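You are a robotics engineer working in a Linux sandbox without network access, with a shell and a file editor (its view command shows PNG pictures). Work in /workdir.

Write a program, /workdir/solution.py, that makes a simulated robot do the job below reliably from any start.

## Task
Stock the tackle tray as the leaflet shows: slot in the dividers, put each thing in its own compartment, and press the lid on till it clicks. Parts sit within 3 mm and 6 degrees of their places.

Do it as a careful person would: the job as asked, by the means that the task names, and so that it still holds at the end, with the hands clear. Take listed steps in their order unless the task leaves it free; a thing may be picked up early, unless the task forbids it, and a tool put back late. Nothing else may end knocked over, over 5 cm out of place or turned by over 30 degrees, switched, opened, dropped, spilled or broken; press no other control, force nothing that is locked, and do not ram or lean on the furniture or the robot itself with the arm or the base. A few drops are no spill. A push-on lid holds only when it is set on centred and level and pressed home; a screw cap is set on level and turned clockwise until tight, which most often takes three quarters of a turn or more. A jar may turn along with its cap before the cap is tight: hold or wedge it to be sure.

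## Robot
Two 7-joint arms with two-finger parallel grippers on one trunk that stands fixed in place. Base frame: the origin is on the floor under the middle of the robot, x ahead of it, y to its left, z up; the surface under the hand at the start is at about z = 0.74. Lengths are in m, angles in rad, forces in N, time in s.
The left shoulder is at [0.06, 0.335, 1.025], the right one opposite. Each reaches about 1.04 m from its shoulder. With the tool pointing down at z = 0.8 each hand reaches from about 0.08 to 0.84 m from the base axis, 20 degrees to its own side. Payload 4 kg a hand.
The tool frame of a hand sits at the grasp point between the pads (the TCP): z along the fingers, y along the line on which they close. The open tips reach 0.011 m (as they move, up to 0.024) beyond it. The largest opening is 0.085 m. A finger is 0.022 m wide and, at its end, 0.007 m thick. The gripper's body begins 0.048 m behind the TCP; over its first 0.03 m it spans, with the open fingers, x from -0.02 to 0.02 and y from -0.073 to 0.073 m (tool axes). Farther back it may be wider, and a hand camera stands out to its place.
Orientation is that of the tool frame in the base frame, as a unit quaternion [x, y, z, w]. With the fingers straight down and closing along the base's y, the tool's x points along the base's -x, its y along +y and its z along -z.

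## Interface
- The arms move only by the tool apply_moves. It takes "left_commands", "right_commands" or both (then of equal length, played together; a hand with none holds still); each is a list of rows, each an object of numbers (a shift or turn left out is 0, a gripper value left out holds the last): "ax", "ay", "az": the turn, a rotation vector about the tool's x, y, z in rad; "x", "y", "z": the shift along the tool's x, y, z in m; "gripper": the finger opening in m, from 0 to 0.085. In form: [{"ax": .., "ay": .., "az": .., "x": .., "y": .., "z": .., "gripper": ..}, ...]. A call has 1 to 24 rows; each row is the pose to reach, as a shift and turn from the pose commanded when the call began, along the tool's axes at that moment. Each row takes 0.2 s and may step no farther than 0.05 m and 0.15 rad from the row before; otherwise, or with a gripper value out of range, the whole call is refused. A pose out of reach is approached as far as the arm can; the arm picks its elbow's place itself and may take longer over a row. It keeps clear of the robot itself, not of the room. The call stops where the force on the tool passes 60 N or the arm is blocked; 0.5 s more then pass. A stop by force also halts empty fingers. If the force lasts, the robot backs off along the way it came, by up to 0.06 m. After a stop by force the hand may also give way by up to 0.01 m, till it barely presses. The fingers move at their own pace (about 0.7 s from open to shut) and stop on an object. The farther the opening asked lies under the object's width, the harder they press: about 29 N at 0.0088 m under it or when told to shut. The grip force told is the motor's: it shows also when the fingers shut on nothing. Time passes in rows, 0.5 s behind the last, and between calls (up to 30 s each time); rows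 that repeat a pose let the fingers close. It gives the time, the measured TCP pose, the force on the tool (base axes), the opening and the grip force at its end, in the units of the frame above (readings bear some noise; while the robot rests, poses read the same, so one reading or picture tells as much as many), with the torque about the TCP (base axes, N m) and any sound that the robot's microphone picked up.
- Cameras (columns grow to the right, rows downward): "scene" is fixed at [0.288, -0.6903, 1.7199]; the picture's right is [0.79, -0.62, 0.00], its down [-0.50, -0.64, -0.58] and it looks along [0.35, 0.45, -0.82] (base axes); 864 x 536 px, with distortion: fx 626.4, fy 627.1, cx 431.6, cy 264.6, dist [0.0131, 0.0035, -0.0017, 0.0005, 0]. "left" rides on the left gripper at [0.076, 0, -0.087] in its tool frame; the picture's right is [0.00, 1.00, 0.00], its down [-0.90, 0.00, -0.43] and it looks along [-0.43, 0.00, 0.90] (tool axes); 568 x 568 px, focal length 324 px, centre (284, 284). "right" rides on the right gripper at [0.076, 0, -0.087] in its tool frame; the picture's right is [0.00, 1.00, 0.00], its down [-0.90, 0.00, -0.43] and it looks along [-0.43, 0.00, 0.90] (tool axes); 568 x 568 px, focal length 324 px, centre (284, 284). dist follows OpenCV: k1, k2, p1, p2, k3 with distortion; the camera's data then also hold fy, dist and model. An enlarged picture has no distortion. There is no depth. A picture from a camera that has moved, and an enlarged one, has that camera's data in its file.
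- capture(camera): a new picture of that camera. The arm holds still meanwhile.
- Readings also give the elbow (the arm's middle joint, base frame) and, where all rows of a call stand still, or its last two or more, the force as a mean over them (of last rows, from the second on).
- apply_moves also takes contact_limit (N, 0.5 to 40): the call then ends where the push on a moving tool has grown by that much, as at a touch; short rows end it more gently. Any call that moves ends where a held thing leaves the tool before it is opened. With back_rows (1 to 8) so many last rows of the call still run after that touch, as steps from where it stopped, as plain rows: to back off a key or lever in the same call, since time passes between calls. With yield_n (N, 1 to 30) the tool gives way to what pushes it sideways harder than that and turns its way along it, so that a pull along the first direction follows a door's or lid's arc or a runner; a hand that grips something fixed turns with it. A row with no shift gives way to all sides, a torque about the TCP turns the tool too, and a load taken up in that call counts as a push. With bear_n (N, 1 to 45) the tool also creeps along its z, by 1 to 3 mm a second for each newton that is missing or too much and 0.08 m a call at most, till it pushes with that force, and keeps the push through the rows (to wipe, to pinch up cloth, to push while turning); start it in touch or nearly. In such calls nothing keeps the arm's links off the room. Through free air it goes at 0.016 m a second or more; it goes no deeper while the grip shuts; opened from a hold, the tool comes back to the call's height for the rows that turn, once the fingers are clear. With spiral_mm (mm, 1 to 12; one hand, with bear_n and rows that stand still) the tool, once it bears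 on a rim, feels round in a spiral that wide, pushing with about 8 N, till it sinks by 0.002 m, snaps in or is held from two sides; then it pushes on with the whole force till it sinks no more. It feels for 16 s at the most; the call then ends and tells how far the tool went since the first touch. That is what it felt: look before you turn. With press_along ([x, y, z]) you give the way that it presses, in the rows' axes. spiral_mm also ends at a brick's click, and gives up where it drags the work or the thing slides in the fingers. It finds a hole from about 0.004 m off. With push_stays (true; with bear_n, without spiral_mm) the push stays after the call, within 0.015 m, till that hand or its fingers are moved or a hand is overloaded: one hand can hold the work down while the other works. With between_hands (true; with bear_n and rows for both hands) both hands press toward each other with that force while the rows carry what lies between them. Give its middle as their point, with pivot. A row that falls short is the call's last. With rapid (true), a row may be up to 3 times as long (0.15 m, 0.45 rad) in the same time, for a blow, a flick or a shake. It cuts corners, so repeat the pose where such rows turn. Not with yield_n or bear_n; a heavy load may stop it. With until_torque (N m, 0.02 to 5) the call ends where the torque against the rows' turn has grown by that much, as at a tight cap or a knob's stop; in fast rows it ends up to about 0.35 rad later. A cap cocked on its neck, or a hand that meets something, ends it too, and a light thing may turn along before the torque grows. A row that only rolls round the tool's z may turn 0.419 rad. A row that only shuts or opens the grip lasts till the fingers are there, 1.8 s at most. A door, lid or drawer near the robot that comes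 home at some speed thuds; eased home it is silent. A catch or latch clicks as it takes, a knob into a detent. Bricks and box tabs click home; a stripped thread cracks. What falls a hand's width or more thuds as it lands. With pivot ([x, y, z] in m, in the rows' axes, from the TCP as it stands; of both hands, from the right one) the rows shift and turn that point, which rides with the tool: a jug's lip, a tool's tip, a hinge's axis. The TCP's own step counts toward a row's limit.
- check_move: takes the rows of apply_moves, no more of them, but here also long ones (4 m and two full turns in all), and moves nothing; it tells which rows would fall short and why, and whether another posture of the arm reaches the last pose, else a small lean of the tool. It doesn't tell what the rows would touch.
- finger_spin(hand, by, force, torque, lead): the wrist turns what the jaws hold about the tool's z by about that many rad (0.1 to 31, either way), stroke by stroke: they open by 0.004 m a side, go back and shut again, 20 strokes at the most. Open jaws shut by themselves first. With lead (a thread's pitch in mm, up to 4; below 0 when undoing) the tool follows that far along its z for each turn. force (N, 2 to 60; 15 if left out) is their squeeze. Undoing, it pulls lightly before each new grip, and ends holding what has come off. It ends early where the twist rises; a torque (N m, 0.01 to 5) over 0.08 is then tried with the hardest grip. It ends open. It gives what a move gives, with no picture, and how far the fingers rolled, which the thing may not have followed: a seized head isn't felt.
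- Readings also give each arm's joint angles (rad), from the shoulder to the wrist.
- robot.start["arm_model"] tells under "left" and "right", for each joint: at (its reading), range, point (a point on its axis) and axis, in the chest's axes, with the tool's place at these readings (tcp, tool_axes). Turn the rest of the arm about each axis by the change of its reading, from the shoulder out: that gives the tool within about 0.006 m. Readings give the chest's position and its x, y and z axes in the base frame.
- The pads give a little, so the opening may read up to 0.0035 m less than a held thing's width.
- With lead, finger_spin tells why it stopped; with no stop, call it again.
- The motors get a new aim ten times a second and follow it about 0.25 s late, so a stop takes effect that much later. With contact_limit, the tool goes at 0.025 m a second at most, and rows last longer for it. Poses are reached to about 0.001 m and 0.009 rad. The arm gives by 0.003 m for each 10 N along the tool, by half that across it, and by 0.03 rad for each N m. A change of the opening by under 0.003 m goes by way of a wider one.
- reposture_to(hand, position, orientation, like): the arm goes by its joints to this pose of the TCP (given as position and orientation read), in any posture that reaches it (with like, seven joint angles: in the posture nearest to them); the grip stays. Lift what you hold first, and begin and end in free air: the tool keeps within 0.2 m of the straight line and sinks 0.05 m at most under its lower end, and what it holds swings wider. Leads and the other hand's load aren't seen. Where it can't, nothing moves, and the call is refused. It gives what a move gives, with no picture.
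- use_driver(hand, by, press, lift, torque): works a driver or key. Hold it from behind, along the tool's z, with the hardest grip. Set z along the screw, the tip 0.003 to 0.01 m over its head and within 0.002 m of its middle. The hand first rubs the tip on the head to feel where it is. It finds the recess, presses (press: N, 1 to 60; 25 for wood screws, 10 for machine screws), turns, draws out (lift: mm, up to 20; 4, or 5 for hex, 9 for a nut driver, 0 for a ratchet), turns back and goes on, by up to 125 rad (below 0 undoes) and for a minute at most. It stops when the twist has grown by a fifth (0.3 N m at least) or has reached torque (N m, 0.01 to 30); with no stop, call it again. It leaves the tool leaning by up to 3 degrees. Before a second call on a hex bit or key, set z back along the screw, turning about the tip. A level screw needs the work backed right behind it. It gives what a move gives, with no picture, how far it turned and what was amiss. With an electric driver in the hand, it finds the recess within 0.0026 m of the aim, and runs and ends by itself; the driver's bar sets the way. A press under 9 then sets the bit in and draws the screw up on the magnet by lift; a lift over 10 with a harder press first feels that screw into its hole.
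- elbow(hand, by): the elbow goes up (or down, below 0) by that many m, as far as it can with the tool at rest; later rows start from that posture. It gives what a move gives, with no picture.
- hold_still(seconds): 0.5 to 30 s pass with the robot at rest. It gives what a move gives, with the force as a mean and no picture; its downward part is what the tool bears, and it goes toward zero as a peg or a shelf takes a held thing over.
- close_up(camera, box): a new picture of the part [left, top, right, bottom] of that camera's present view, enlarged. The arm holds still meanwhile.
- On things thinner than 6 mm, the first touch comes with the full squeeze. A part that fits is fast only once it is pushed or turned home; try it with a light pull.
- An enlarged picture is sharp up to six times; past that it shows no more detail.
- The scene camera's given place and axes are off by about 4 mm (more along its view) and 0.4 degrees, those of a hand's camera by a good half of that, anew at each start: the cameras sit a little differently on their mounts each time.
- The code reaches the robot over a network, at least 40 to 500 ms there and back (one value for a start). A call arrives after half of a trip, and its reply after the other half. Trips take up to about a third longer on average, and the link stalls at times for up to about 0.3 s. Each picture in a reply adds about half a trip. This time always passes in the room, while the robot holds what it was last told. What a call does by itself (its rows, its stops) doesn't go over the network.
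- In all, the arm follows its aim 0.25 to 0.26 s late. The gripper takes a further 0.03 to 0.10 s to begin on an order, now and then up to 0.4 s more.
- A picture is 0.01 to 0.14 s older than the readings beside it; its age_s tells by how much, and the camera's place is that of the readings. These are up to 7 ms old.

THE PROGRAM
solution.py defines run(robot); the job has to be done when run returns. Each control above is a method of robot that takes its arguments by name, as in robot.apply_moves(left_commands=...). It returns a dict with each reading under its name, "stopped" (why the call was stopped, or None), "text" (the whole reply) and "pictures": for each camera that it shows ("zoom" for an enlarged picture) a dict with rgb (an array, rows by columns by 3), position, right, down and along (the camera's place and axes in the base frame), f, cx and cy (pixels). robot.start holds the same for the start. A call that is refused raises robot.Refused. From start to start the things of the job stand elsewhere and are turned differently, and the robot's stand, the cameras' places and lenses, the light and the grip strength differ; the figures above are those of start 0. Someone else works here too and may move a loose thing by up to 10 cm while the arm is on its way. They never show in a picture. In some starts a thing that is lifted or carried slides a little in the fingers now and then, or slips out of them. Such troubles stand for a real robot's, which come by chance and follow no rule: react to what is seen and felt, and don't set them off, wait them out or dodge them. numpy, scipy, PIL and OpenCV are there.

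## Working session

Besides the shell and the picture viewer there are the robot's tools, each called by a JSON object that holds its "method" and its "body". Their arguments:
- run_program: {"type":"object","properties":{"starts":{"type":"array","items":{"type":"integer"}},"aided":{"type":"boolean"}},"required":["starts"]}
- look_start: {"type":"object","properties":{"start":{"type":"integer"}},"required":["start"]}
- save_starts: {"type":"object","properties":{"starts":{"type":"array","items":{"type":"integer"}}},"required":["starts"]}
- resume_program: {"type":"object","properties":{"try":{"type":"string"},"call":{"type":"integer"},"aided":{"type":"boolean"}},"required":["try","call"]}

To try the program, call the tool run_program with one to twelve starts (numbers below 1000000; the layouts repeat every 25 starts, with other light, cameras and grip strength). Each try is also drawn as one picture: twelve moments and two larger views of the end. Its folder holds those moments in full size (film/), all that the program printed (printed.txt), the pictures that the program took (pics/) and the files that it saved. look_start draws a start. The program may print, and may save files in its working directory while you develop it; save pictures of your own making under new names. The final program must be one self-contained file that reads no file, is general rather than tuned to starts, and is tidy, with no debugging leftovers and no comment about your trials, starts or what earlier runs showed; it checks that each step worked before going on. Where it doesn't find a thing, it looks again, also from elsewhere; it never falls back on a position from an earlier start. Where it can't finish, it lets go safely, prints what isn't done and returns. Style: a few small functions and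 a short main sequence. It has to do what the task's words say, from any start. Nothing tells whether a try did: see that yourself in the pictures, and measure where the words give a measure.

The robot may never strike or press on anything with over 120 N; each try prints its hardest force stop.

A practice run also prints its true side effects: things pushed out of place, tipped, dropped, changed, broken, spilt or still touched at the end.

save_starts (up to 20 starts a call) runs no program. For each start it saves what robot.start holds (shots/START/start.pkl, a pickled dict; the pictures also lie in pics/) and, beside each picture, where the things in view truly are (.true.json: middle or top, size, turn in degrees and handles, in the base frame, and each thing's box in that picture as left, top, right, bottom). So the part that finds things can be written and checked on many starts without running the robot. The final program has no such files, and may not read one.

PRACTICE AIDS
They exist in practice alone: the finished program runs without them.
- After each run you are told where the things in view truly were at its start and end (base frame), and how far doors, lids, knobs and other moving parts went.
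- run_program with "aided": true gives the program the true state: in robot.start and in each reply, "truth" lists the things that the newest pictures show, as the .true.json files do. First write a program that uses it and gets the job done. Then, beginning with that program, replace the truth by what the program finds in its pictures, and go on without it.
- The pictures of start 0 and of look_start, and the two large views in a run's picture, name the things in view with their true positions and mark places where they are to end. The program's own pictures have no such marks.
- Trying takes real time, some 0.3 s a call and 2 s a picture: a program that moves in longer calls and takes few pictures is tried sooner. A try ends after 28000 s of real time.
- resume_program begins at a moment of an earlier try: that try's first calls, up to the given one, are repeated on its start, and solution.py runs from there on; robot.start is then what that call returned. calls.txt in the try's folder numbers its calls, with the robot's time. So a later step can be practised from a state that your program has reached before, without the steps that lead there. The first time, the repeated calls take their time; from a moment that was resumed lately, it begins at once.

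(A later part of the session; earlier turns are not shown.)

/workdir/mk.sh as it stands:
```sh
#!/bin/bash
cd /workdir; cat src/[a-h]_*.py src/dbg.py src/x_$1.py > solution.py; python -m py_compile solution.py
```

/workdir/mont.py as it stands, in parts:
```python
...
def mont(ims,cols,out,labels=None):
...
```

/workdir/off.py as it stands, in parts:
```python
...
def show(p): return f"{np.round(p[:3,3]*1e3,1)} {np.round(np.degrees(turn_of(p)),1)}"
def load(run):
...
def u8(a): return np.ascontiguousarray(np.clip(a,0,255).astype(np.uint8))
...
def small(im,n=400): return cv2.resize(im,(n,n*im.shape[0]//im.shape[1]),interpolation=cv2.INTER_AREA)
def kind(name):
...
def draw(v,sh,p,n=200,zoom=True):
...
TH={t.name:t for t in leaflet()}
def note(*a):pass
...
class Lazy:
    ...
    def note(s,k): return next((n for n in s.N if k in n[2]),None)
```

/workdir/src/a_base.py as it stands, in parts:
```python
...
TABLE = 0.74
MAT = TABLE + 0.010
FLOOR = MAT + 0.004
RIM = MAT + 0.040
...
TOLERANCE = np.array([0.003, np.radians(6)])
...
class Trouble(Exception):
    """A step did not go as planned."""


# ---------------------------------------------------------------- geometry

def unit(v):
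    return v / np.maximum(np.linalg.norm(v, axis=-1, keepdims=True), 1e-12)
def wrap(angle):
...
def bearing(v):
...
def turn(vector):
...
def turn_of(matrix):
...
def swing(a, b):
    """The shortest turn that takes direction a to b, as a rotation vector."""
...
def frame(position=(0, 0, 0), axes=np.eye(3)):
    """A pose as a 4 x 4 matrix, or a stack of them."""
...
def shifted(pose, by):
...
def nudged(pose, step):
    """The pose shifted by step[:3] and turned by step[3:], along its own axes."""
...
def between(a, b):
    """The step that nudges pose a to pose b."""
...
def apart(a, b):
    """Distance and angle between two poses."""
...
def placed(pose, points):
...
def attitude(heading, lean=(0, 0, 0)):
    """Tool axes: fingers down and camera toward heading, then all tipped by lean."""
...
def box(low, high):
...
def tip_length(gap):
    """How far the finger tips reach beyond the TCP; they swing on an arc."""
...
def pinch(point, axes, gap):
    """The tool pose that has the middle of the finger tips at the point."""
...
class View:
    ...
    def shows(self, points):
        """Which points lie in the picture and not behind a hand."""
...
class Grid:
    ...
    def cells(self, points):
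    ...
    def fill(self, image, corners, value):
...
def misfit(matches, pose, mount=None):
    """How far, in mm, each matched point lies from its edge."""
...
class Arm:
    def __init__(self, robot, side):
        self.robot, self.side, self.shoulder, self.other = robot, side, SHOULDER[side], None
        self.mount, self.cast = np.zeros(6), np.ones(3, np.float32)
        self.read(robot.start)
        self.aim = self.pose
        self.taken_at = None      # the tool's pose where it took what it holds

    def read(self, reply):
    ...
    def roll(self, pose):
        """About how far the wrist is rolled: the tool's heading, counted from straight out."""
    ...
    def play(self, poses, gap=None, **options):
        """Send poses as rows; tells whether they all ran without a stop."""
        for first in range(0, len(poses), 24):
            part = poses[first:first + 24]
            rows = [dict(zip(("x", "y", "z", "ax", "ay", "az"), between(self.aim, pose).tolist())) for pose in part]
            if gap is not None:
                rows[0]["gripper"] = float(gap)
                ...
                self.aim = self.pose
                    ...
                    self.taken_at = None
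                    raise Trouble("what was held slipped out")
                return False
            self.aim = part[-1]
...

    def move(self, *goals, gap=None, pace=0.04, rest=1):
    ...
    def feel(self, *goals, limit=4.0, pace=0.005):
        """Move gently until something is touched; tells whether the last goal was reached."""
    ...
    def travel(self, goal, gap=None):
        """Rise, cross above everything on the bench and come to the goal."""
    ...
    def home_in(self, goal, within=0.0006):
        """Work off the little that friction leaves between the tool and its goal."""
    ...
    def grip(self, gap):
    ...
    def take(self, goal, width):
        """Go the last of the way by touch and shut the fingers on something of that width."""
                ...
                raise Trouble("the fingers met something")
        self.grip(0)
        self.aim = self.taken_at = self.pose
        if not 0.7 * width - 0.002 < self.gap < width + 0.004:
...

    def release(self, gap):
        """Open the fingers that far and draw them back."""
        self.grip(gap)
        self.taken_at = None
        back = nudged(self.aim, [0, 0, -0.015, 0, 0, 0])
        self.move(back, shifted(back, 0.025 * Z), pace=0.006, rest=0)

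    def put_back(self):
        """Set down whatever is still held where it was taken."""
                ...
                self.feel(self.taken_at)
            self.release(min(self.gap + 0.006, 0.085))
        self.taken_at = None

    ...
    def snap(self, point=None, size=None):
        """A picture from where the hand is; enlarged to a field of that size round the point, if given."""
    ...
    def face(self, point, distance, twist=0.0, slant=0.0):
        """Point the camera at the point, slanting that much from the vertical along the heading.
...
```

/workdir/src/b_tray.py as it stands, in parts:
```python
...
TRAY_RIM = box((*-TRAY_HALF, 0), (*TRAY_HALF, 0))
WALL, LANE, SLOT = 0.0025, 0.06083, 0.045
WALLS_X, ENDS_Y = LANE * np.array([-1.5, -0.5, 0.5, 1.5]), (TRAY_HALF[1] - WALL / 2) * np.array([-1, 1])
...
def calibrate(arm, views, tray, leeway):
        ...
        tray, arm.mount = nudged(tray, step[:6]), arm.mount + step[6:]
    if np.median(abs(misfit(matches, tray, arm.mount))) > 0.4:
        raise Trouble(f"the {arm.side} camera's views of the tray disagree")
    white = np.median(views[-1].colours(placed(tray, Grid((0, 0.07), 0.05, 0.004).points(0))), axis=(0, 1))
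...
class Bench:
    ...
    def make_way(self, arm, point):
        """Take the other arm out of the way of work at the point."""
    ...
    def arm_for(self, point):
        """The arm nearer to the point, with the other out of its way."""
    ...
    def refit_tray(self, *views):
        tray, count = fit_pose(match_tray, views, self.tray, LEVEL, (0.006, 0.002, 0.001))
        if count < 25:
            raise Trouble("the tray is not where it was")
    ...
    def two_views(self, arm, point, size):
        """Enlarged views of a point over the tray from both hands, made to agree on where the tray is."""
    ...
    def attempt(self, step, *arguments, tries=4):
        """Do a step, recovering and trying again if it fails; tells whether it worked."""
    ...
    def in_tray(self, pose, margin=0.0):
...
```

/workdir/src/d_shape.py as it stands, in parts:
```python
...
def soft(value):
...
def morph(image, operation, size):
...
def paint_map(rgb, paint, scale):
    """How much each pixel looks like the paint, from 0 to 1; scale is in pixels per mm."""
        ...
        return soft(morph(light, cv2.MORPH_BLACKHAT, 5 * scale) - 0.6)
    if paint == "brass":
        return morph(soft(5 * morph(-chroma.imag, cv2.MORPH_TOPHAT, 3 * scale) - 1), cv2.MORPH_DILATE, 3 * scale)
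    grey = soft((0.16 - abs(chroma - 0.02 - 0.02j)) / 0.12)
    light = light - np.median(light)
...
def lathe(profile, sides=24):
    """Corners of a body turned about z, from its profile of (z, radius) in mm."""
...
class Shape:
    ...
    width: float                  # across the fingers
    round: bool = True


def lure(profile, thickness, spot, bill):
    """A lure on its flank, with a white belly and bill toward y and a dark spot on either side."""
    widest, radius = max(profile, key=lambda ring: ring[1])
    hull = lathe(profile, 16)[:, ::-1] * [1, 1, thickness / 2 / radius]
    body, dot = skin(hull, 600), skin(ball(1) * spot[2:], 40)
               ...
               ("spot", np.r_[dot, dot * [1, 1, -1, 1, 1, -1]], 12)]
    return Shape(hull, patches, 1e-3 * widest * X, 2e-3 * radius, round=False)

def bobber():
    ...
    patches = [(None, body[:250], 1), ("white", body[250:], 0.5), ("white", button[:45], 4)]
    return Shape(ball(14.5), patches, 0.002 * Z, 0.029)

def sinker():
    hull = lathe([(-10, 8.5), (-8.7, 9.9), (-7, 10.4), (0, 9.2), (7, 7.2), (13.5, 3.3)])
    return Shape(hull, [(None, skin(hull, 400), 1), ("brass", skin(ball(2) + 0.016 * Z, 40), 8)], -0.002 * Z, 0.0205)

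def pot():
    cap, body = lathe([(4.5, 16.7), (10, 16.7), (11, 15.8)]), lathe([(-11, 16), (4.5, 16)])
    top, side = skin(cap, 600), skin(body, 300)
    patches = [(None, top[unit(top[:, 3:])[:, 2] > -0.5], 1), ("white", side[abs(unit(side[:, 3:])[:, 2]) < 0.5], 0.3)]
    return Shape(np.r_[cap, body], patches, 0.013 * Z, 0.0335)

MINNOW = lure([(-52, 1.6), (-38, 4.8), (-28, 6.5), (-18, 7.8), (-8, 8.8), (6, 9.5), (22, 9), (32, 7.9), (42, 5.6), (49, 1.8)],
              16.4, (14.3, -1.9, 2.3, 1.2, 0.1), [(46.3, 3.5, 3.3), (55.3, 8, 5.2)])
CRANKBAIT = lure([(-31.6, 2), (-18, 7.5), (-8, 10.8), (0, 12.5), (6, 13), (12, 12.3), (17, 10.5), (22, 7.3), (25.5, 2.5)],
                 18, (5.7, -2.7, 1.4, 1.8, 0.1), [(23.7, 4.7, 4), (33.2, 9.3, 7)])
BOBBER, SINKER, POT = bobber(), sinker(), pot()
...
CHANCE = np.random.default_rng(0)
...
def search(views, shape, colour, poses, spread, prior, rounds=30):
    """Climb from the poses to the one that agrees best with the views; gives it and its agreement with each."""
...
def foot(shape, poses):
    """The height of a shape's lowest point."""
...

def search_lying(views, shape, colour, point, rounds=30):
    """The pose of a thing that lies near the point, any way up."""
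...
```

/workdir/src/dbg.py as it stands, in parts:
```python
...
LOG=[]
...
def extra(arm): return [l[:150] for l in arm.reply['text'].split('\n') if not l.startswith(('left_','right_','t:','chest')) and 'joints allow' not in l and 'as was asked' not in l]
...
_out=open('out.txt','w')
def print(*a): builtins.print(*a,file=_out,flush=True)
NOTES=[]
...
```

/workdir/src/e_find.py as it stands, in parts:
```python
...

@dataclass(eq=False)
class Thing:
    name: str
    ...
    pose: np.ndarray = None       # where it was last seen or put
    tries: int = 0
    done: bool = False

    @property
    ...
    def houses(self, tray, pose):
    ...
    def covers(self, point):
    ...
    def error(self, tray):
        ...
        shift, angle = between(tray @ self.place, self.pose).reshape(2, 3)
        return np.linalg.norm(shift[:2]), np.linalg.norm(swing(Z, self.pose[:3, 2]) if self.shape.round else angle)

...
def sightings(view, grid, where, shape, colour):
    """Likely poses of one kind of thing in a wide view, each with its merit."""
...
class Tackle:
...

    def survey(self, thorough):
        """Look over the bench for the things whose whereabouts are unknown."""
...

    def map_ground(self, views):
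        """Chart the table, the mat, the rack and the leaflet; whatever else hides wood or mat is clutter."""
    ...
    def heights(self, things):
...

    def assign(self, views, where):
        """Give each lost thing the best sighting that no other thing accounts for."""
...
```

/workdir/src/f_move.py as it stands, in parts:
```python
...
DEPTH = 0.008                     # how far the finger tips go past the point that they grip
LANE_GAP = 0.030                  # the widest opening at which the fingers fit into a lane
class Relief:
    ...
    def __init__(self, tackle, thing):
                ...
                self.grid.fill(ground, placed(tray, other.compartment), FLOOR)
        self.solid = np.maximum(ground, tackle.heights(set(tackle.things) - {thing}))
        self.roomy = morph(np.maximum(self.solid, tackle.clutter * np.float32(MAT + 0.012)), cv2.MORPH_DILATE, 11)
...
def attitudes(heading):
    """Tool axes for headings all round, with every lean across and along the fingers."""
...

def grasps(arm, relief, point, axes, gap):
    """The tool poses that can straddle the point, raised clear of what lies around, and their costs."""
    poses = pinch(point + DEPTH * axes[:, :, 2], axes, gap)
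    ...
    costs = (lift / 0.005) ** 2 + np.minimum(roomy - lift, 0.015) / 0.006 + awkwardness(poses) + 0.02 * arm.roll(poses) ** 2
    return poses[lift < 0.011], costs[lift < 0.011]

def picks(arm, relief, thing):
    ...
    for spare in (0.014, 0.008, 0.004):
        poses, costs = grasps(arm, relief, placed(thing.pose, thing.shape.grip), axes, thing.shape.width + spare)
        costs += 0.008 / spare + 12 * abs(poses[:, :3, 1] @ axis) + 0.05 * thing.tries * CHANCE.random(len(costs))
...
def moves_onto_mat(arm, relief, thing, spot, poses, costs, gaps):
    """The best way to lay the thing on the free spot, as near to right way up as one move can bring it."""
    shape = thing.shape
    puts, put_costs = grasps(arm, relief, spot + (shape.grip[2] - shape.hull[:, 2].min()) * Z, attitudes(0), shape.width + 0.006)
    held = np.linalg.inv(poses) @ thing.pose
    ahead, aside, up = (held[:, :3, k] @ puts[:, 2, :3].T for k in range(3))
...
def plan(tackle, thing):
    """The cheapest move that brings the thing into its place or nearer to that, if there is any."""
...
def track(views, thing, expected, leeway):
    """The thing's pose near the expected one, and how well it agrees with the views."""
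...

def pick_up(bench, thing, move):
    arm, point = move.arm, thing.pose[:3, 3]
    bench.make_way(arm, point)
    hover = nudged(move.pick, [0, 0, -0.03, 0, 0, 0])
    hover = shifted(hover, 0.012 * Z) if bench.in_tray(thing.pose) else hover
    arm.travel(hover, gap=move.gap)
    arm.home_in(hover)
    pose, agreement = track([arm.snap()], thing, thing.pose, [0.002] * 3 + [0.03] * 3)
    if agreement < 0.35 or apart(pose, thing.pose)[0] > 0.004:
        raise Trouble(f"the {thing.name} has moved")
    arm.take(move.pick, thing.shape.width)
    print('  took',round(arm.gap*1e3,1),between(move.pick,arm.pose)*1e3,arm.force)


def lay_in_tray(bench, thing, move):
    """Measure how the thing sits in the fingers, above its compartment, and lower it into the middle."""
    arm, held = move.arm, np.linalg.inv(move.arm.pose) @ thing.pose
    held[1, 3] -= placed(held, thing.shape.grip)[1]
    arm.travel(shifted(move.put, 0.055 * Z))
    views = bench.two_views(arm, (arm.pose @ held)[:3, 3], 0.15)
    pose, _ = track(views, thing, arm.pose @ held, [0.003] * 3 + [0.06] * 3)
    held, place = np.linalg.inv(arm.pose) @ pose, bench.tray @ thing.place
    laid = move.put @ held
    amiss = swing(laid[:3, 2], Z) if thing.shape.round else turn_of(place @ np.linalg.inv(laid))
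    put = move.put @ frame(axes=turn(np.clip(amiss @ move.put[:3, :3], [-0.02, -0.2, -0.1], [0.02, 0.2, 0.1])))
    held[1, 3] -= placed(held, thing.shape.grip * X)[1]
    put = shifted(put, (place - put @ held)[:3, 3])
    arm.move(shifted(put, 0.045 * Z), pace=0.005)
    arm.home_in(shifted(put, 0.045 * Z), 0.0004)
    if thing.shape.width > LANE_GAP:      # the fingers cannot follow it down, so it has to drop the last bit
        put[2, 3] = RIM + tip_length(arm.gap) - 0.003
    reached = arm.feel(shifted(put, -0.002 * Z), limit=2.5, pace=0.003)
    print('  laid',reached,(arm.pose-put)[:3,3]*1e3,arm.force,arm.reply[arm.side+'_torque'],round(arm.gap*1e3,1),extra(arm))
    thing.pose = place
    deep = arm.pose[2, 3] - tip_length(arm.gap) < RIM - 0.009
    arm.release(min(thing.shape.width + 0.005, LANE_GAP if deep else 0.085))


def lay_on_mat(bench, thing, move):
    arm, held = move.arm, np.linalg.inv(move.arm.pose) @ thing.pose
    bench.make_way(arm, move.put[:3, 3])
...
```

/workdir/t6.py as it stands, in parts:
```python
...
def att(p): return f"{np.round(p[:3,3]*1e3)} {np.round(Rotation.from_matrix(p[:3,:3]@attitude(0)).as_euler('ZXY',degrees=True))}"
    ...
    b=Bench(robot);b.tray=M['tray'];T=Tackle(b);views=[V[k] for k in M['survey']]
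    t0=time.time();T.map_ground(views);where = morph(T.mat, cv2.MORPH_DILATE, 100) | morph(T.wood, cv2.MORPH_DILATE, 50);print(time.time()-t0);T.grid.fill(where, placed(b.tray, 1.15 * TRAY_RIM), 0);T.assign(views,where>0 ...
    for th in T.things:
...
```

View /workdir/view/a.jpg

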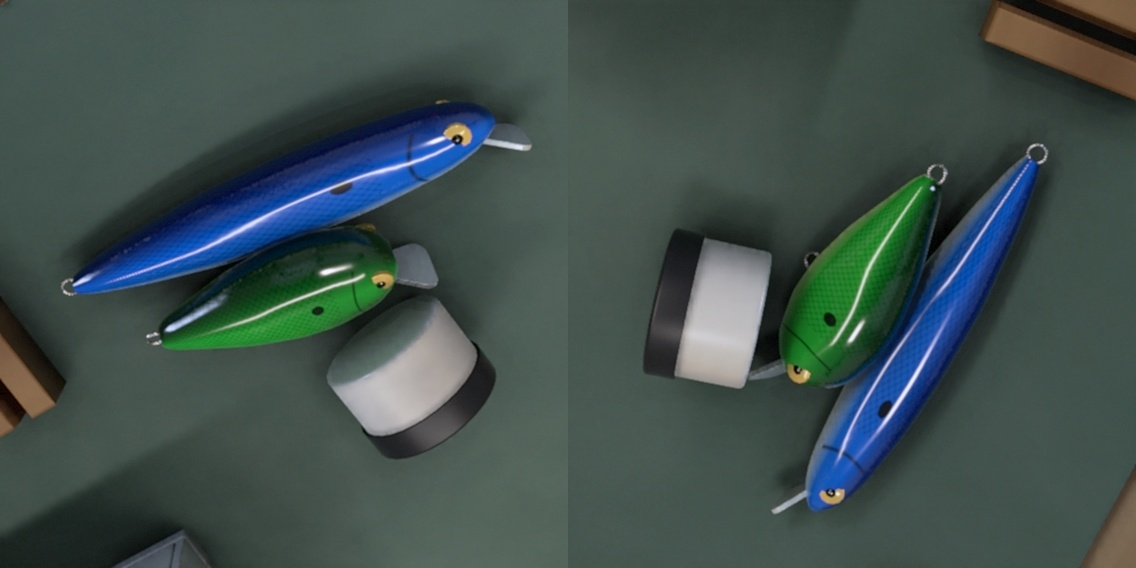

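```bash
cd /workdir && python - <<'E'
p='src/d_shape.py';s=open(p).read()
s=s.replace("morph(soft(5 * morph(-chroma.imag, cv2.MORPH_TOPHAT, 3 * scale) - 1), cv2.MORPH_DILATE, 3 * scale)",
 "morph(soft(7 * morph(golden, cv2.MORPH_TOPHAT, 3 * scale) - 1), cv2.MORPH_DILATE, 3 * scale)")
s=s.replace('''    if paint == "brass":
''','''    if paint == "brass":
        golden = np.maximum(-chroma.imag - 0.9 * abs(chroma.real), 0)
''')
s=s.replace('''    round: bool = True
''','''    steady: bool                  # whether it rights itself from a slight tilt
    round: bool = True
''')
s=s.replace('''def lure(profile, thickness, spot, bill):''','''def lure(profile, thickness, spot, bill, grip):''')
s=s.replace('''    widest, radius = max(profile, key=lambda ring: ring[1])
''','''    radius = max(ring[1] for ring in profile)
''')
s=s.replace("1e-3 * widest * X, 2e-3 * radius, round=False)","1e-3 * grip * X, 2e-3 * radius, steady=thickness < 1.5 * radius, round=False)")
s=s.replace("0.002 * Z, 0.029)","0.002 * Z, 0.029, steady=False)").replace("-0.002 * Z, 0.0205)","-0.002 * Z, 0.0205, steady=True)").replace("0.013 * Z, 0.0335)","0.014 * Z, 0.033, steady=True)")
s=s.replace("[(4.5, 16.7), (10, 16.7), (11, 15.8)]), lathe([(-11, 16), (4.5, 16)])","[(4.2, 16.45), (10, 16.45), (10.8, 15.8)]), lathe([(-11, 15.3), (4.2, 15.8)])")
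s=s.replace("(55.3, 8, 5.2)])","(55.3, 8, 5.2)], grip=4)").replace("(33.2, 9.3, 7)])","(33.2, 9.3, 7)], grip=13.5)")
a=s.index('def search_lying')
s=s[:a]+'''def search_lying(views, shape, colour, point, ground=(TABLE, FLOOR), rounds=30):
    """The pose of a thing that lies near the point, any way up, on ground between two heights."""
    count = 1200
    rolls = CHANCE.uniform(-np.pi, np.pi, (count, 1)) * (np.arange(count)[:, None] % 3 > 0)
    poses = frame(point + CHANCE.normal(size=(count, 3)) * 0.005, turn(CHANCE.uniform(-np.pi, np.pi, (count, 1)) * Z) @ turn(rolls * X))
    poses[:, 2, 3] += CHANCE.uniform(*ground, count) - foot(shape, poses)
    steadiness = 0.05 if shape.steady and np.ptp(ground) < 0.002 else 0.01

    def prior(poses):
        height, tilt = foot(shape, poses), np.arccos(np.clip(poses[:, 2, 2], -1, 1))
        afloat = abs(height - np.clip(height, ground[0] - 0.001, ground[1] + 0.001))
        return np.minimum(30 * afloat, 0.25) + steadiness * np.minimum(tilt / 0.12, 1)

    return search(views, shape, colour, poses, [0.005] * 3 + [0.6, 0.3, 0.3], prior, rounds)


'''
open(p,'w').write(s)
E
cat > t4.py <<'E'
from off import *
ims=[]
for r in (27,53,36,16,42,19):
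    V,M=load(f'runs/009_start{r}')
    for t,a,b in M['things']:
        sh,col=kind(t['name']);c=np.array(t['centre']);t0=time.time()
        if not(t['tilt'] or sh is SINKER): continue
        views=[v for v in (V[a],V[b]) if v.shows(c[None])[0]]
        z=TABLE if c[2]+sh.hull[:,2].min()<.746 else MAT
        p,ag=search_lying(views,sh,col,c+np.random.randn(3)*.004,(z,z) if (t['tilt']==0 or t['tilt']>60 and sh is not MINNOW) else (TABLE,MAT))
        print(r,t['name'][:12],(p[:3,3]-c)*1e3,'tilt',t['tilt'],round(tilt(p)),'yaw',None if sh.round else round(np.degrees(wrap(bearing(-p[:,0])-np.radians(t['yaw']))),1),ag.ravel())
A,B=Lazy('014_start25'),Lazy('014_start36')
for V,k,z in ((A,68,FLOOR),(A,72,FLOOR),(A,104,FLOOR),(A,108,FLOOR),(A,154,FLOOR),(A,148,MAT),(A,194,MAT),(A,208,MAT),(A,212,MAT),(A,220,MAT),(B,79,MAT),(B,84,MAT),(B,89,MAT),(B,100,FLOOR+.004),(B,181,MAT),(B,145,FLOOR+.004),(A,98,MAT)):
    _,n,ks,p0=V.note(k);t=TH[n];p,ag=search_lying([V[k] for k in ks],t.shape,t.colour,p0[:3,3],(z,z))
    print(k,n,show(p),round(tilt(p)),ag.ravel())
E
python t4.py
```

```text
27 blue minnow  [-4.51 -0.74  2.66] tilt 65 70 yaw -0.3 [0.61 0.98]
27 bell sinker [ 0.2   0.44 -1.5 ] tilt 0 0 yaw None [0.71 0.84]
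53 red crankbai [-0.15 -0.93  0.65] tilt 12 10 yaw -0.9 [0.62 1.09 0.68 1.08]
53 green crankb [0.19 1.35 0.37] tilt 178 178 yaw 0.4 [0.71 1.07 0.59 1.05]
53 bell sinker [-0.3   0.57 -1.53] tilt 0 0 yaw None [0.75 0.89 0.84 0.75]
36 blue minnow  [-6.85  3.95  1.35] tilt 54 51 yaw 0.1 [0.69 0.92 0.49 0.92]
36 red crankbai [0.32 2.48 0.79] tilt 178 179 yaw -0.2 [0.73 1.11 0.6  1.07]
36 round bobber [-2.21 -0.13  0.45] tilt 112 113 yaw None [0.71 1.09 0.74 1.13]
36 round bobber [ 1.94  1.05 -0.3 ] tilt 68 68 yaw None [0.88 1.05 0.82 1.16]
36 bell sinker [-0.01  0.96 -0.71] tilt 0 2 yaw None [0.88 0.8  0.92 0.8 ]
16 round bobber [ 0.13 -1.22 -0.58] tilt 68 71 yaw None [0.83 1.07 0.85 1.07]
16 bell sinker [ 0.    0.49 -0.89] tilt 0 1 yaw None [0.78 0.84 0.86 0.72]
42 blue minnow  [-1.55  1.51  2.06] tilt 12 12 yaw -0.4 [0.85 1.07 0.59 1.  ]
42 bell sinker [-0.12  0.73 -1.11] tilt 0 0 yaw None [0.83 0.75 0.83 0.72]
19 bell sinker [1.04 1.02 0.65] tilt 108 106 yaw None [0.99 0.83 0.57 0.76]
68 second sinker [ 622.7 -152.8  765.4] [  -0.2   -0.1 -105.5] 0 [0.53 0.79 0.65 0.84]
72 second sinker [ 622.7 -152.9  765.2] [ -0.6  -1.  -86.3] 1 [0.63 0.87 0.55 0.82]
104 first sinker [ 622.8 -107.1  765.2] [ -0.1  -0.2 -82.3] 0 [0.49 0.8  0.6  0.86]
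108 first sinker [ 622.9 -107.   765.1] [  -0.2   -0.5 -133.2] 0 [0.59 0.87 0.52 0.81]
154 swivel pot [ 621.6 -241.8  766.1] [  0.2   0.  -93.1] 0 [0.88 1.09 0.9  1.09]
148 swivel pot [705.   53.3 762.1] [ 0.  -0.4 88.7] 0 [0.6  1.09 0.9  1.04]
194 split shot pot [564.2  83.4 761.9] [   0.2    0.1 -132.7] 0 [0.37 0.61 0.29 0.61]
208 green crankbait [544.6  67.  759.9] [ 0.  -0.2 79.2] 0 [0.44 0.97 0.74 0.98]
212 green crankbait [545.3  66.9 760. ] [-0.2 -0.5 78.6] 0 [0.43 0.92 0.72 1.  ]
220 green crankbait [543.3  65.5 759.9] [ 0.1  0.1 78.9] 0 [0.46 0.91 0.54 0.8 ]
79 split shot pot [588.9 109.7 760.4] [ 0.3  0.1 87.8] 0 [0.62 0.92 0.42 0.99]
84 split shot pot [589.4 110.  760.1] [ -0.   -0.2 150.3] 0 [0.57 0.93 0.42 0.99]
89 split shot pot [590.2 108.9 762.2] [  0.3  -0.6 -98.1] 1 [0.53 0.97 0.44 0.98]
100 split shot pot [ 629.6 -175.2  770.3] [ -0.6  -1.  -65. ] 1 [0.14 0.85 0.46 1.02]
181 yellow crankbait [507.5  61.1 760. ] [-0.5 -0.2 88.7] 0 [0.65 1.05 0.66 1.04]
145 second sinker [ 629.5 -124.1  767.4] [ -0.2  -0.1 -98.4] 0 [0.59 0.67 0.58 0.85]
98 first sinker [544.9  69.1 761.3] [ 0.5  0.7 42.7] 1 [0.58 0.77 0.48 0.75]
```

```bash
cd /workdir && sed -i 's/\[:, 2\]) < 0.5\], 0.3)\]/[:, 2]) < 0.5], 0.6)]/' src/d_shape.py && cat > t7.py <<'E'
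from off import *
A,B=Lazy('014_start25'),Lazy('014_start36');ims=[]
for V,k,z in ((A,154,FLOOR),(A,148,MAT),(A,191,TABLE),(A,194,MAT),(B,79,MAT),(B,84,MAT),(B,100,FLOOR+.004)):
    _,n,ks,p0=V.note(k);t=TH[n];p,ag=search_lying([V[k] for k in ks],t.shape,t.colour,p0[:3,3],(z,z))
    print(k,n,show(p),round(tilt(p)),ag.ravel())
    if k==194:
      for k in ks: ims+=[draw(V[k],t.shape,p,300,False),small(u8(np.dstack([paint_map(V[k].rgb,'white',5)*255]*3)),300)]
mont(ims,4,'view/a.jpg')
E
python t7.py
```

```text
154 swivel pot [ 621.6 -241.8  766. ] [ 0.  -0.1 66.5] 0 [0.89 1.09 0.88 1.1 ]
148 swivel pot [704.9  53.4 762.1] [ -0.   -0.2 175.2] 0 [0.6  1.08 0.87 1.04]
191 split shot pot [835.4 196.4 751.8] [-0.5 -0.8 28.6] 1 [0.65 1.04 0.79 1.06]
194 split shot pot [566.1  83.8 767.1] [-77.9  60.  -89.6] 85 [0.54 1.05 0.51 1.08]
79 split shot pot [588.6 109.5 762.2] [   0.7    0.6 -176.5] 1 [0.59 0.97 0.45 0.97]
84 split shot pot [588.9 109.8 761.9] [  0.    0.  118.7] 0 [0.55 0.98 0.44 0.98]
100 split shot pot [ 629.5 -175.2  770.2] [-1.3  0.4 77.3] 1 [0.13 0.84 0.48 1.01]
```

View /workdir/view/a.jpg

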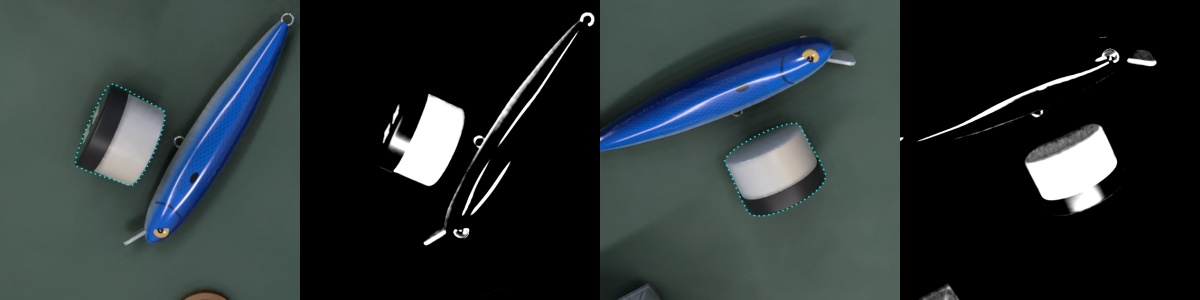

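```bash
cd /workdir && python - <<'E'
p='src/e_find.py';s=open(p).read()
a=s.index('    def survey(self');b=s.index('    def map_ground(')
s=s[:a]+'''    def survey(self, spots, least=0.4, tray_too=True):
        """Look at spots of the bench for the things whose whereabouts are unknown."""
        views = []
        for x, y in spots:
            arm, point = self.bench.left if y > 0.02 else self.bench.right, self.origin + (x, y, MAT)
            self.bench.make_way(arm, point)
            arm.face(point, 0.32, slant=-0.2)
            views.append(arm.snap())
        self.map_ground(views)
        extent = morph(self.mat, cv2.MORPH_DILATE, 100) | morph(self.wood, cv2.MORPH_DILATE, 50)
        tray = self.grid.fill(np.zeros_like(extent), placed(self.bench.tray, 1.15 * TRAY_RIM), 1)
        self.assign(views, [extent > tray] + [tray > 0] * tray_too, least)
        self.clutter[morph(self.heights(self.things), cv2.MORPH_DILATE, 25) > 0] = 0

    def seek(self, thing):
        """Look for a thing round where it was last, then all over the bench."""
        last, thing.pose = thing.pose, None
        if last is not None:
            self.mistaken.append((thing.shape, last))
            self.survey([last[:2, 3] - self.origin[:2]], least=0.55)
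        if thing.pose is None:
            self.survey(CHANCE.normal(BESIDE_TRAY + ELSEWHERE, 0.02))

'''+s[b:]
a=s.index('    def assign(self')
s=s[:a]+'''    def assign(self, views, regions, least):
        """Give each lost thing the best sighting that no other thing accounts for."""
        leads = [(merit - self.doubt(thing, pose), pose, thing)
                 for thing, view, region in itertools.product(self.things, views, regions) if thing.pose is None
                 for merit, pose in sightings(view, self.grid, region, thing.shape, thing.colour)]
        for merit, pose, thing in sorted(leads, key=lambda lead: -lead[0]):
            if merit > least and thing.pose is None and not any(other.covers(pose[:3, 3]) for other in self.things):
                thing.pose = pose
                print('  sighted',thing.name,round(merit,2),show(pose))

    def doubt(self, thing, pose):
        refuted = sum(shape is thing.shape and apart(pose, old)[0] < 0.02 for shape, old in self.mistaken)
        return 0.08 * (refuted + self.bench.in_tray(pose))

    def ground_under(self, thing):
        """The lowest and the highest ground on which the thing may be lying."""
        if self.bench.in_tray(thing.pose):
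            return FLOOR, FLOOR
        heights = self.ground[tuple(self.grid.cells(placed(thing.pose, thing.shape.hull + 0.006 * unit(thing.shape.hull))).T)]
        return min(heights.min(), MAT), min(heights.max(), MAT + 0.012)

    def inspect(self, thing):
        """Measure a thing's pose in two close views; tells whether it is there."""
        point, views = thing.pose[:3, 3], []
        arm, inside = self.bench.arm_for(point), self.bench.in_tray(thing.pose)
        twists = np.array([1.57, -1.57]) - bearing(point - arm.shoulder) if inside else np.array([1.9, -1.9])
        for twist in sorted(twists, key=lambda twist: -twist * arm.roll(arm.aim)):
            arm.face(point, 0.19, twist, -0.27 if inside else -0.35)
            views.append(arm.snap(point, np.ptp(thing.shape.hull, axis=0).max() + 0.08))
        pose, agreement = search_lying(views, thing.shape, thing.colour, point, self.ground_under(thing))
        print('  inspect',arm.side,[v.n for v in views],show(pose),'tilt',round(tilt(pose)),'moved',(pose-thing.pose)[:3,3]*1e3,agreement.ravel());note('inspect',thing.name,views,pose)
        if agreement.mean() < 0.52 or agreement[:, 1].mean() < 0.66:
            return False
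        thing.pose = pose
        if inside:
            self.bench.tray = self.bench.refit_tray(*views)
        return True


'''
s=s.replace('''@dataclass(eq=False)
class Thing:''','''BESIDE_TRAY = [(-0.2, 0.1), (-0.2, 0.34), (0.02, 0.32), (0.08, 0.16)]     # spots to look at, from the tray's middle
ELSEWHERE = [(0.14, 0.42), (-0.1, 0.5), (0, -0.06), (-0.18, -0.14)]


@dataclass(eq=False)
class Thing:''')
s=s.replace('''    tries: int = 0
''','''    tries: int = 0
    corrections: int = 0
''')
open(p,'w').write(s)

p='src/f_move.py';s=open(p).read()
s=s.replace('''        self.solid = np.maximum(ground''','''        for ribs in placed(tray, RIBS):
            self.grid.fill(ground, ribs, RIM)
        self.solid = np.maximum(ground''')
s=s.replace('''def grasps(arm, relief, point, axes, gap):
    """The tool poses that can straddle the point, raised clear of what lies around, and their costs."""''','''def grasps(arm, relief, shape, point, axes, gap):
    """The tool poses that can straddle a shape's grip point, raised clear of what lies around, and their costs."""''')
s=s.replace('''    return poses[lift < 0.011], costs[lift < 0.011]''','''    holds = lift < min(0.011, DEPTH + shape.hull[:, 2].max() - shape.grip[2] - 0.003)
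    return poses[holds], costs[holds]''')
s=s.replace("grasps(arm, relief, placed(thing.pose","grasps(arm, relief, thing.shape, placed(thing.pose")
s=s.replace('''    shape = thing.shape
    puts, put_costs = grasps(arm, relief, spot + (shape.grip[2] - shape.hull[:, 2].min()) * Z, attitudes(0), shape.width + 0.006)''','''    shape = thing.shape
    point = spot + (shape.grip[2] - shape.hull[:, 2].min()) * Z
    puts, put_costs = grasps(arm, relief, shape, point, attitudes(0), shape.width + 0.006)''')
a=s.index('def pick_up(')
s=s[:a]+'''def pick_up(bench, thing, move):
    """Take the thing, after a last look from just above it; gives its pose in the tool's frame."""
    arm, inside = move.arm, bench.in_tray(thing.pose)
    bench.make_way(arm, thing.pose[:3, 3])
    hover = nudged(move.pick, [0, 0, -0.045 if inside else -0.03, 0, 0, 0])
    arm.travel(hover, gap=move.gap)
    arm.home_in(hover)
    if not inside:
        pose, agreement = track([arm.snap()], thing, thing.pose, [0.002] * 3 + [0.03] * 3)
        if (agreement < 0.35 or apart(pose, thing.pose)[0] > 0.004) and not thing.doubted:
            thing.doubted = True
            raise Trouble(f"the {thing.name} has moved")
    thing.doubted = False
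    arm.take(move.pick, thing.shape.width)
    print('  took',round(arm.gap*1e3,1),between(move.pick,arm.pose)*1e3,arm.force)
    return centred(np.linalg.inv(arm.pose) @ thing.pose)


def centred(held):
    """The pads draw what they hold to the middle between them."""
    return shifted(held, -held[1, 3] * Y)


def aim_at_place(bench, thing, move, held):
    """Measure how the thing sits in the fingers; gives the tool pose that lays it in its place."""
    arm = move.arm
    views = bench.two_views(arm, (arm.pose @ held)[:3, 3], 0.15)
    pose, _ = track(views, thing, arm.pose @ held, [0.003] * 3 + [0.06] * 3)
    held, place = centred(np.linalg.inv(arm.pose) @ pose), bench.tray @ thing.place
    laid = move.put @ held
    amiss = swing(laid[:3, 2], Z) if thing.shape.round else turn_of(place @ np.linalg.inv(laid))
    put = move.put @ frame(axes=turn(np.clip(amiss @ move.put[:3, :3], [-0.02, -0.2, -0.1], [0.02, 0.2, 0.1])))
    put = shifted(put, (place - put @ held)[:3, 3])
    if thing.shape.width > LANE_GAP:      # the fingers cannot follow it down, so it drops the last bit
        put[2, 3] = RIM + tip_length(arm.gap) - 0.004
    return put


def lay_in_tray(bench, thing, move, held):
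    arm = move.arm
    arm.travel(shifted(move.put, 0.055 * Z))
    for _ in range(3):
        put = aim_at_place(bench, thing, move, held)
        arm.move(shifted(put, 0.045 * Z), pace=0.005)
        arm.home_in(shifted(put, 0.045 * Z), 0.0004)
        reached = arm.feel(shifted(put, -0.002 * Z), limit=2.5, pace=0.003)
        print('  laid',reached,(arm.pose-put)[:3,3]*1e3,arm.force,arm.reply[arm.side+'_torque'],round(arm.gap*1e3,1),extra(arm))
        if (arm.pose - put)[2, 3] < 0.005:
            thing.pose = bench.tray @ thing.place
            gap = thing.shape.width + 0.004
            return arm.release(gap if thing.shape.width > LANE_GAP else min(gap, LANE_GAP))
        arm.move(shifted(arm.aim, (put[2, 3] + 0.055 - arm.aim[2, 3]) * Z), pace=0.008)
    raise Trouble(f"the {thing.name} does not go down into its compartment")


def lay_on_mat(bench, thing, move, held):
    arm = move.arm
    bench.make_way(arm, move.put[:3, 3])
    arm.travel(shifted(move.put, 0.02 * Z))
    reached = arm.feel(shifted(move.put, -0.008 * Z), limit=2, pace=0.003)
    print('  staged',reached,(arm.pose-move.put)[:3,3]*1e3,arm.force,round(arm.gap*1e3,1),extra(arm))
    if (arm.pose - move.put)[2, 3] > 0.01:
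        raise Trouble("something lies in the way on the mat")
    thing.pose = arm.pose @ held
    arm.release(thing.shape.width + 0.008)


def carry(bench, thing, move):
    held = pick_up(bench, thing, move)
    try:
        (lay_in_tray if bench.in_tray(move.put) else lay_on_mat)(bench, thing, move, held)
    except Slip:
        thing.pose = move.arm.pose @ held
        thing.pose[2, 3] = MAT + 0.01
        raise


def slide(bench, thing):
    """Press shut fingers on a thing that is too wide to be gripped in its compartment, and draw it to the middle."""
    arm, way = bench.arm_for(thing.pose[:3, 3]), (bench.tray @ thing.place - thing.pose)[:3, 3] * [1, 1, 0]
    top = pinch(placed(thing.pose, thing.shape.hull[:, 2].max() * Z), attitude(-np.pi / 2), 0)
    arm.travel(shifted(top, 0.02 * Z), gap=0.004)
    arm.feel(shifted(top, -0.005 * Z), limit=2, pace=0.002)
    pressed = shifted(arm.pose, -0.001 * Z)
    arm.move(pressed)
    print('  slide',way*1e3,(arm.pose-top)[:3,3]*1e3,arm.force)
    arm.home_in(shifted(pressed, way))
    print('  slid',(arm.pose-top)[:3,3]*1e3,arm.force)
    arm.move(shifted(arm.aim, 0.04 * Z), pace=0.008, rest=0)


def advance(tackle, thing):
    """Look at a thing and, unless it is in its place, make one move with it."""
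    bench = tackle.bench
    if thing.pose is None or not tackle.inspect(thing):
        return tackle.seek(thing)
    housed, error = thing.houses(bench.tray, thing.pose), thing.error(bench.tray)
    if housed: print('  error',round(error[0]*1e3,1),round(np.degrees(error[1]),1),between(bench.tray@thing.place,thing.pose)*[1e3,1e3,1e3,57.3,57.3,57.3])
    thing.corrections += housed
    if housed and ((error < 0.9 * TOLERANCE).all() or thing.corrections > 3):
        thing.done = True
    elif housed and thing.shape.width > LANE_GAP:
        slide(bench, thing)
    elif move := plan(tackle, thing):
        print('  move',move.arm.side,round(move.cost,1),round(move.gap,3),'pick',att(move.pick),'put',att(move.put))
        carry(bench, thing, move)
    else:
        thing.done = housed


def stock(tackle):
    """Bring one thing after another into its place, the nearest first, which frees room on the mat."""
    bench = tackle.bench
    if not bench.attempt(tackle.survey, BESIDE_TRAY, 0.4, False):
        return
    for thing in sorted(tackle.things, key=lambda thing: 0 if thing.pose is None else np.linalg.norm((thing.pose - bench.tray)[:2, 3] + (0.1, 0))):
        while not thing.done and thing.tries < 14:
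            thing.tries += 1
            print(thing.name,thing.tries,'t',round(max(bench.left.reply['t'],bench.right.reply['t'])),clock())
            bench.attempt(advance, tackle, thing, tries=1)


'''
open(p,'w').write(s)
p='src/e_find.py';s=open(p).read()
s=s.replace('''    done: bool = False
''','''    doubted: bool = False         # whether the last look before gripping it missed it
    done: bool = False
''')
s=s.replace("return np.linalg.norm(shift[:2]), np.linalg.norm(swing(Z, self.pose[:3, 2]) if self.shape.round else angle)","return np.linalg.norm([shift * [1, 1, 0], swing(Z, self.pose[:3, 2]) if self.shape.round else angle], axis=1)")
open(p,'w').write(s)

p='src/a_base.py';s=open(p).read()
s=s.replace('''    """A step did not go as planned."""
''','''    """A step did not go as planned."""


class Slip(Trouble):
    """What a hand held has left it."""
''')
s=s.replace('raise Trouble("what was held slipped out")','raise Slip("what was held slipped out")')
s=s.replace('''        self.grip(gap)
        self.taken_at = None
''','''        self.grip(gap)
        if self.gap < gap - 0.0007:       # they are wedged and would lift what they press on
            print('  WEDGED',gap,self.gap)
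            self.grip(max(self.gap - 0.0005, 0))
        self.taken_at = None
''')
s=s.replace('''            self.release(min(self.gap + 0.006, 0.085))
''','''            self.release(self.opening)
''')
s=s.replace('''        self.taken_at = None      # the tool's pose where it took what it holds
''','''        self.taken_at = self.opening = None       # the tool's pose and opening as it took what it holds
''')
s=s.replace('''        self.grip(0)
        self.aim = self.taken_at''','''        self.opening = self.gap
        self.grip(0)
        self.aim = self.taken_at''')
open(p,'w').write(s)

p='src/b_tray.py';s=open(p).read()
s=s.replace('''LEVEL = ''','''RIBS = np.array([box((x - 0.0058, y - 0.004, 0), (x + 0.0058, y + 0.004, 0)) for x in WALLS_X for y in SLOT * np.arange(-2, 3)])
LEVEL = ''')
s=s.replace('''    if np.median(abs(misfit(matches, tray, arm.mount))) > 0.4:
''','''    errors = abs(misfit(matches, tray, arm.mount))
    print('  calibrated',len(errors),np.median(errors),show(tray),clock())
    if len(errors) < 150 or np.median(errors) > 0.4:
''')
s=s.replace("if count < 25:","if count < 20:")
open(p,'w').write(s)

p='src/dbg.py';s=open(p).read()
s=s.replace("def print(*a): builtins.print(*a,file=_out,flush=True)",'''COUNT=[0]
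class Abort(Exception): pass
def print(*a):
    builtins.print(*a,file=_out,flush=True)
    if str(a[0]).startswith(('Trouble','  leaflet')):
        COUNT[0]+=1
        if COUNT[0]>LIMITS[0]: raise Abort()
LIMITS=[10,2400,3600]
T0=time.time();SPENT={}
def clock(): return f"wall {time.time()-T0:.0f} cpu {time.process_time():.0f} "+' '.join(f'{k[:5]} {n}/{s:.0f}' for k,(n,s) in SPENT.items())
class Timed:
    def __init__(s,robot): s.robot=robot;s.start=robot.start;s.Refused=robot.Refused
    def __getattr__(s,k):
        def f(**kw):
            t=time.time();r=getattr(s.robot,k)(**kw);n,x=SPENT.get(k,(0,0));SPENT[k]=(n+1,x+time.time()-t)
            if 'heard' in r['text']: print('  HEARD',[l for l in r['text'].split('\\n') if 'heard' in l],r['t'])
            if r['t']>LIMITS[1] or time.time()-T0>LIMITS[2]: raise Abort()
            return r
        return f''')
open(p,'w').write(s)
E
cat > src/x_full.py <<'E'
_run=run
def run(robot):
  try: _run(Timed(robot))
  except Abort: print('ABORT')
  except Exception:
    import traceback;print(traceback.format_exc())
  finally: print('END',clock());pickle.dump((LOG,NOTES),open('log.pkl','wb'))
E
./mk.sh full; python -m pyflakes solution.py 2>&1 | head; sed -i 's/T.grid.fill(where, placed(b.tray, 1.15 \* TRAY_RIM), 0);T.assign(views,where>0)/T.grid.fill(where, placed(b.tray, 1.15 * TRAY_RIM), 0);T.assign(views,[where>0],.4)/' t6.py; python t6.py | grep -A2 -E "^(green|pink|split)" | cut -c1-150; df -h /workdir | tail -1; du -sh runs
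```

```text
python3.13: No module named pyflakes
pink minnow 3
  plan [('l', inf), ('l', inf), ('l', 3.6), ('r', inf), ('r', inf), ('r', 6.3)] spot [0.57 0.04 0.75]
  move left 3.6 0.033 pick [636. 290. 778.] [22.  0.  0.] put [567.  43. 773.] [90.  0.  0.] 0.8
--
green crankbait 9
  plan [('l', inf), ('l', inf), ('l', 2.1), ('r', 2.1), ('r', 2.5), ('r', 2.1)] spot [0.57 0.05 0.75]
  move right 2.1 0.04 pick [530.  88. 774.] [8. 0. 0.] put [567.  44. 776.] [90.  6. -6.] 0.7
--
split shot pot 11
  plan [('l', 4.1), ('l', 3.4), ('l', 0.8), ('r', 0.7), ('r', 1.2), ('r', 0.9)] spot [0.57 0.05 0.75]
  move right 0.7 0.047 pick [586. 108. 779.] [-24.   0. -11.] put [ 629. -197.  792.] [-90.   0.  -1.] 0.6
/dev/vda        252G  2.7G   79G   4% /
1.2G	runs
```

```bash
cd /workdir && stat -c '%y %z %n' runs/009_*/solution.py runs/009_*/calls.txt runs/01[234]_*/calls.txt runs/01[234]_*/solution.py| cut -c12-19,47-56,72-
```

```text
15:55:27 15:55:27. runs/009_start16/solution.py
15:55:28 15:55:28. runs/009_start19/solution.py
15:54:48 15:54:48. runs/009_start27/solution.py
15:54:47 15:54:47. runs/009_start36/solution.py
15:54:47 15:54:47. runs/009_start42/solution.py
15:54:48 15:54:48. runs/009_start53/solution.py
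00:00:00 15:57:42. runs/009_start16/calls.txt
00:00:00 15:58:05. runs/009_start19/calls.txt
00:00:00 15:57:28. runs/009_start27/calls.txt
00:00:00 15:58:06. runs/009_start36/calls.txt
00:00:00 15:56:50. runs/009_start42/calls.txt
00:00:00 15:57:31. runs/009_start53/calls.txt
00:00:00 16:29:59. runs/012_start16/calls.txt
00:00:00 16:34:06. runs/012_start26/calls.txt
00:00:00 16:34:01. runs/012_start27/calls.txt
00:00:00 16:54:56. runs/013_start16/calls.txt
00:00:00 18:30:45. runs/014_start25/calls.txt
00:00:00 19:08:38. runs/014_start36/calls.txt
16:25:03 16:25:03. runs/012_start16/solution.py
16:25:04 16:25:04. runs/012_start26/solution.py
16:25:04 16:25:04. runs/012_start27/solution.py
16:43:35 16:43:35. runs/013_start16/solution.py
17:23:20 17:23:20. runs/014_start25/solution.py
17:23:19 17:23:19. runs/014_start36/solution.py
```

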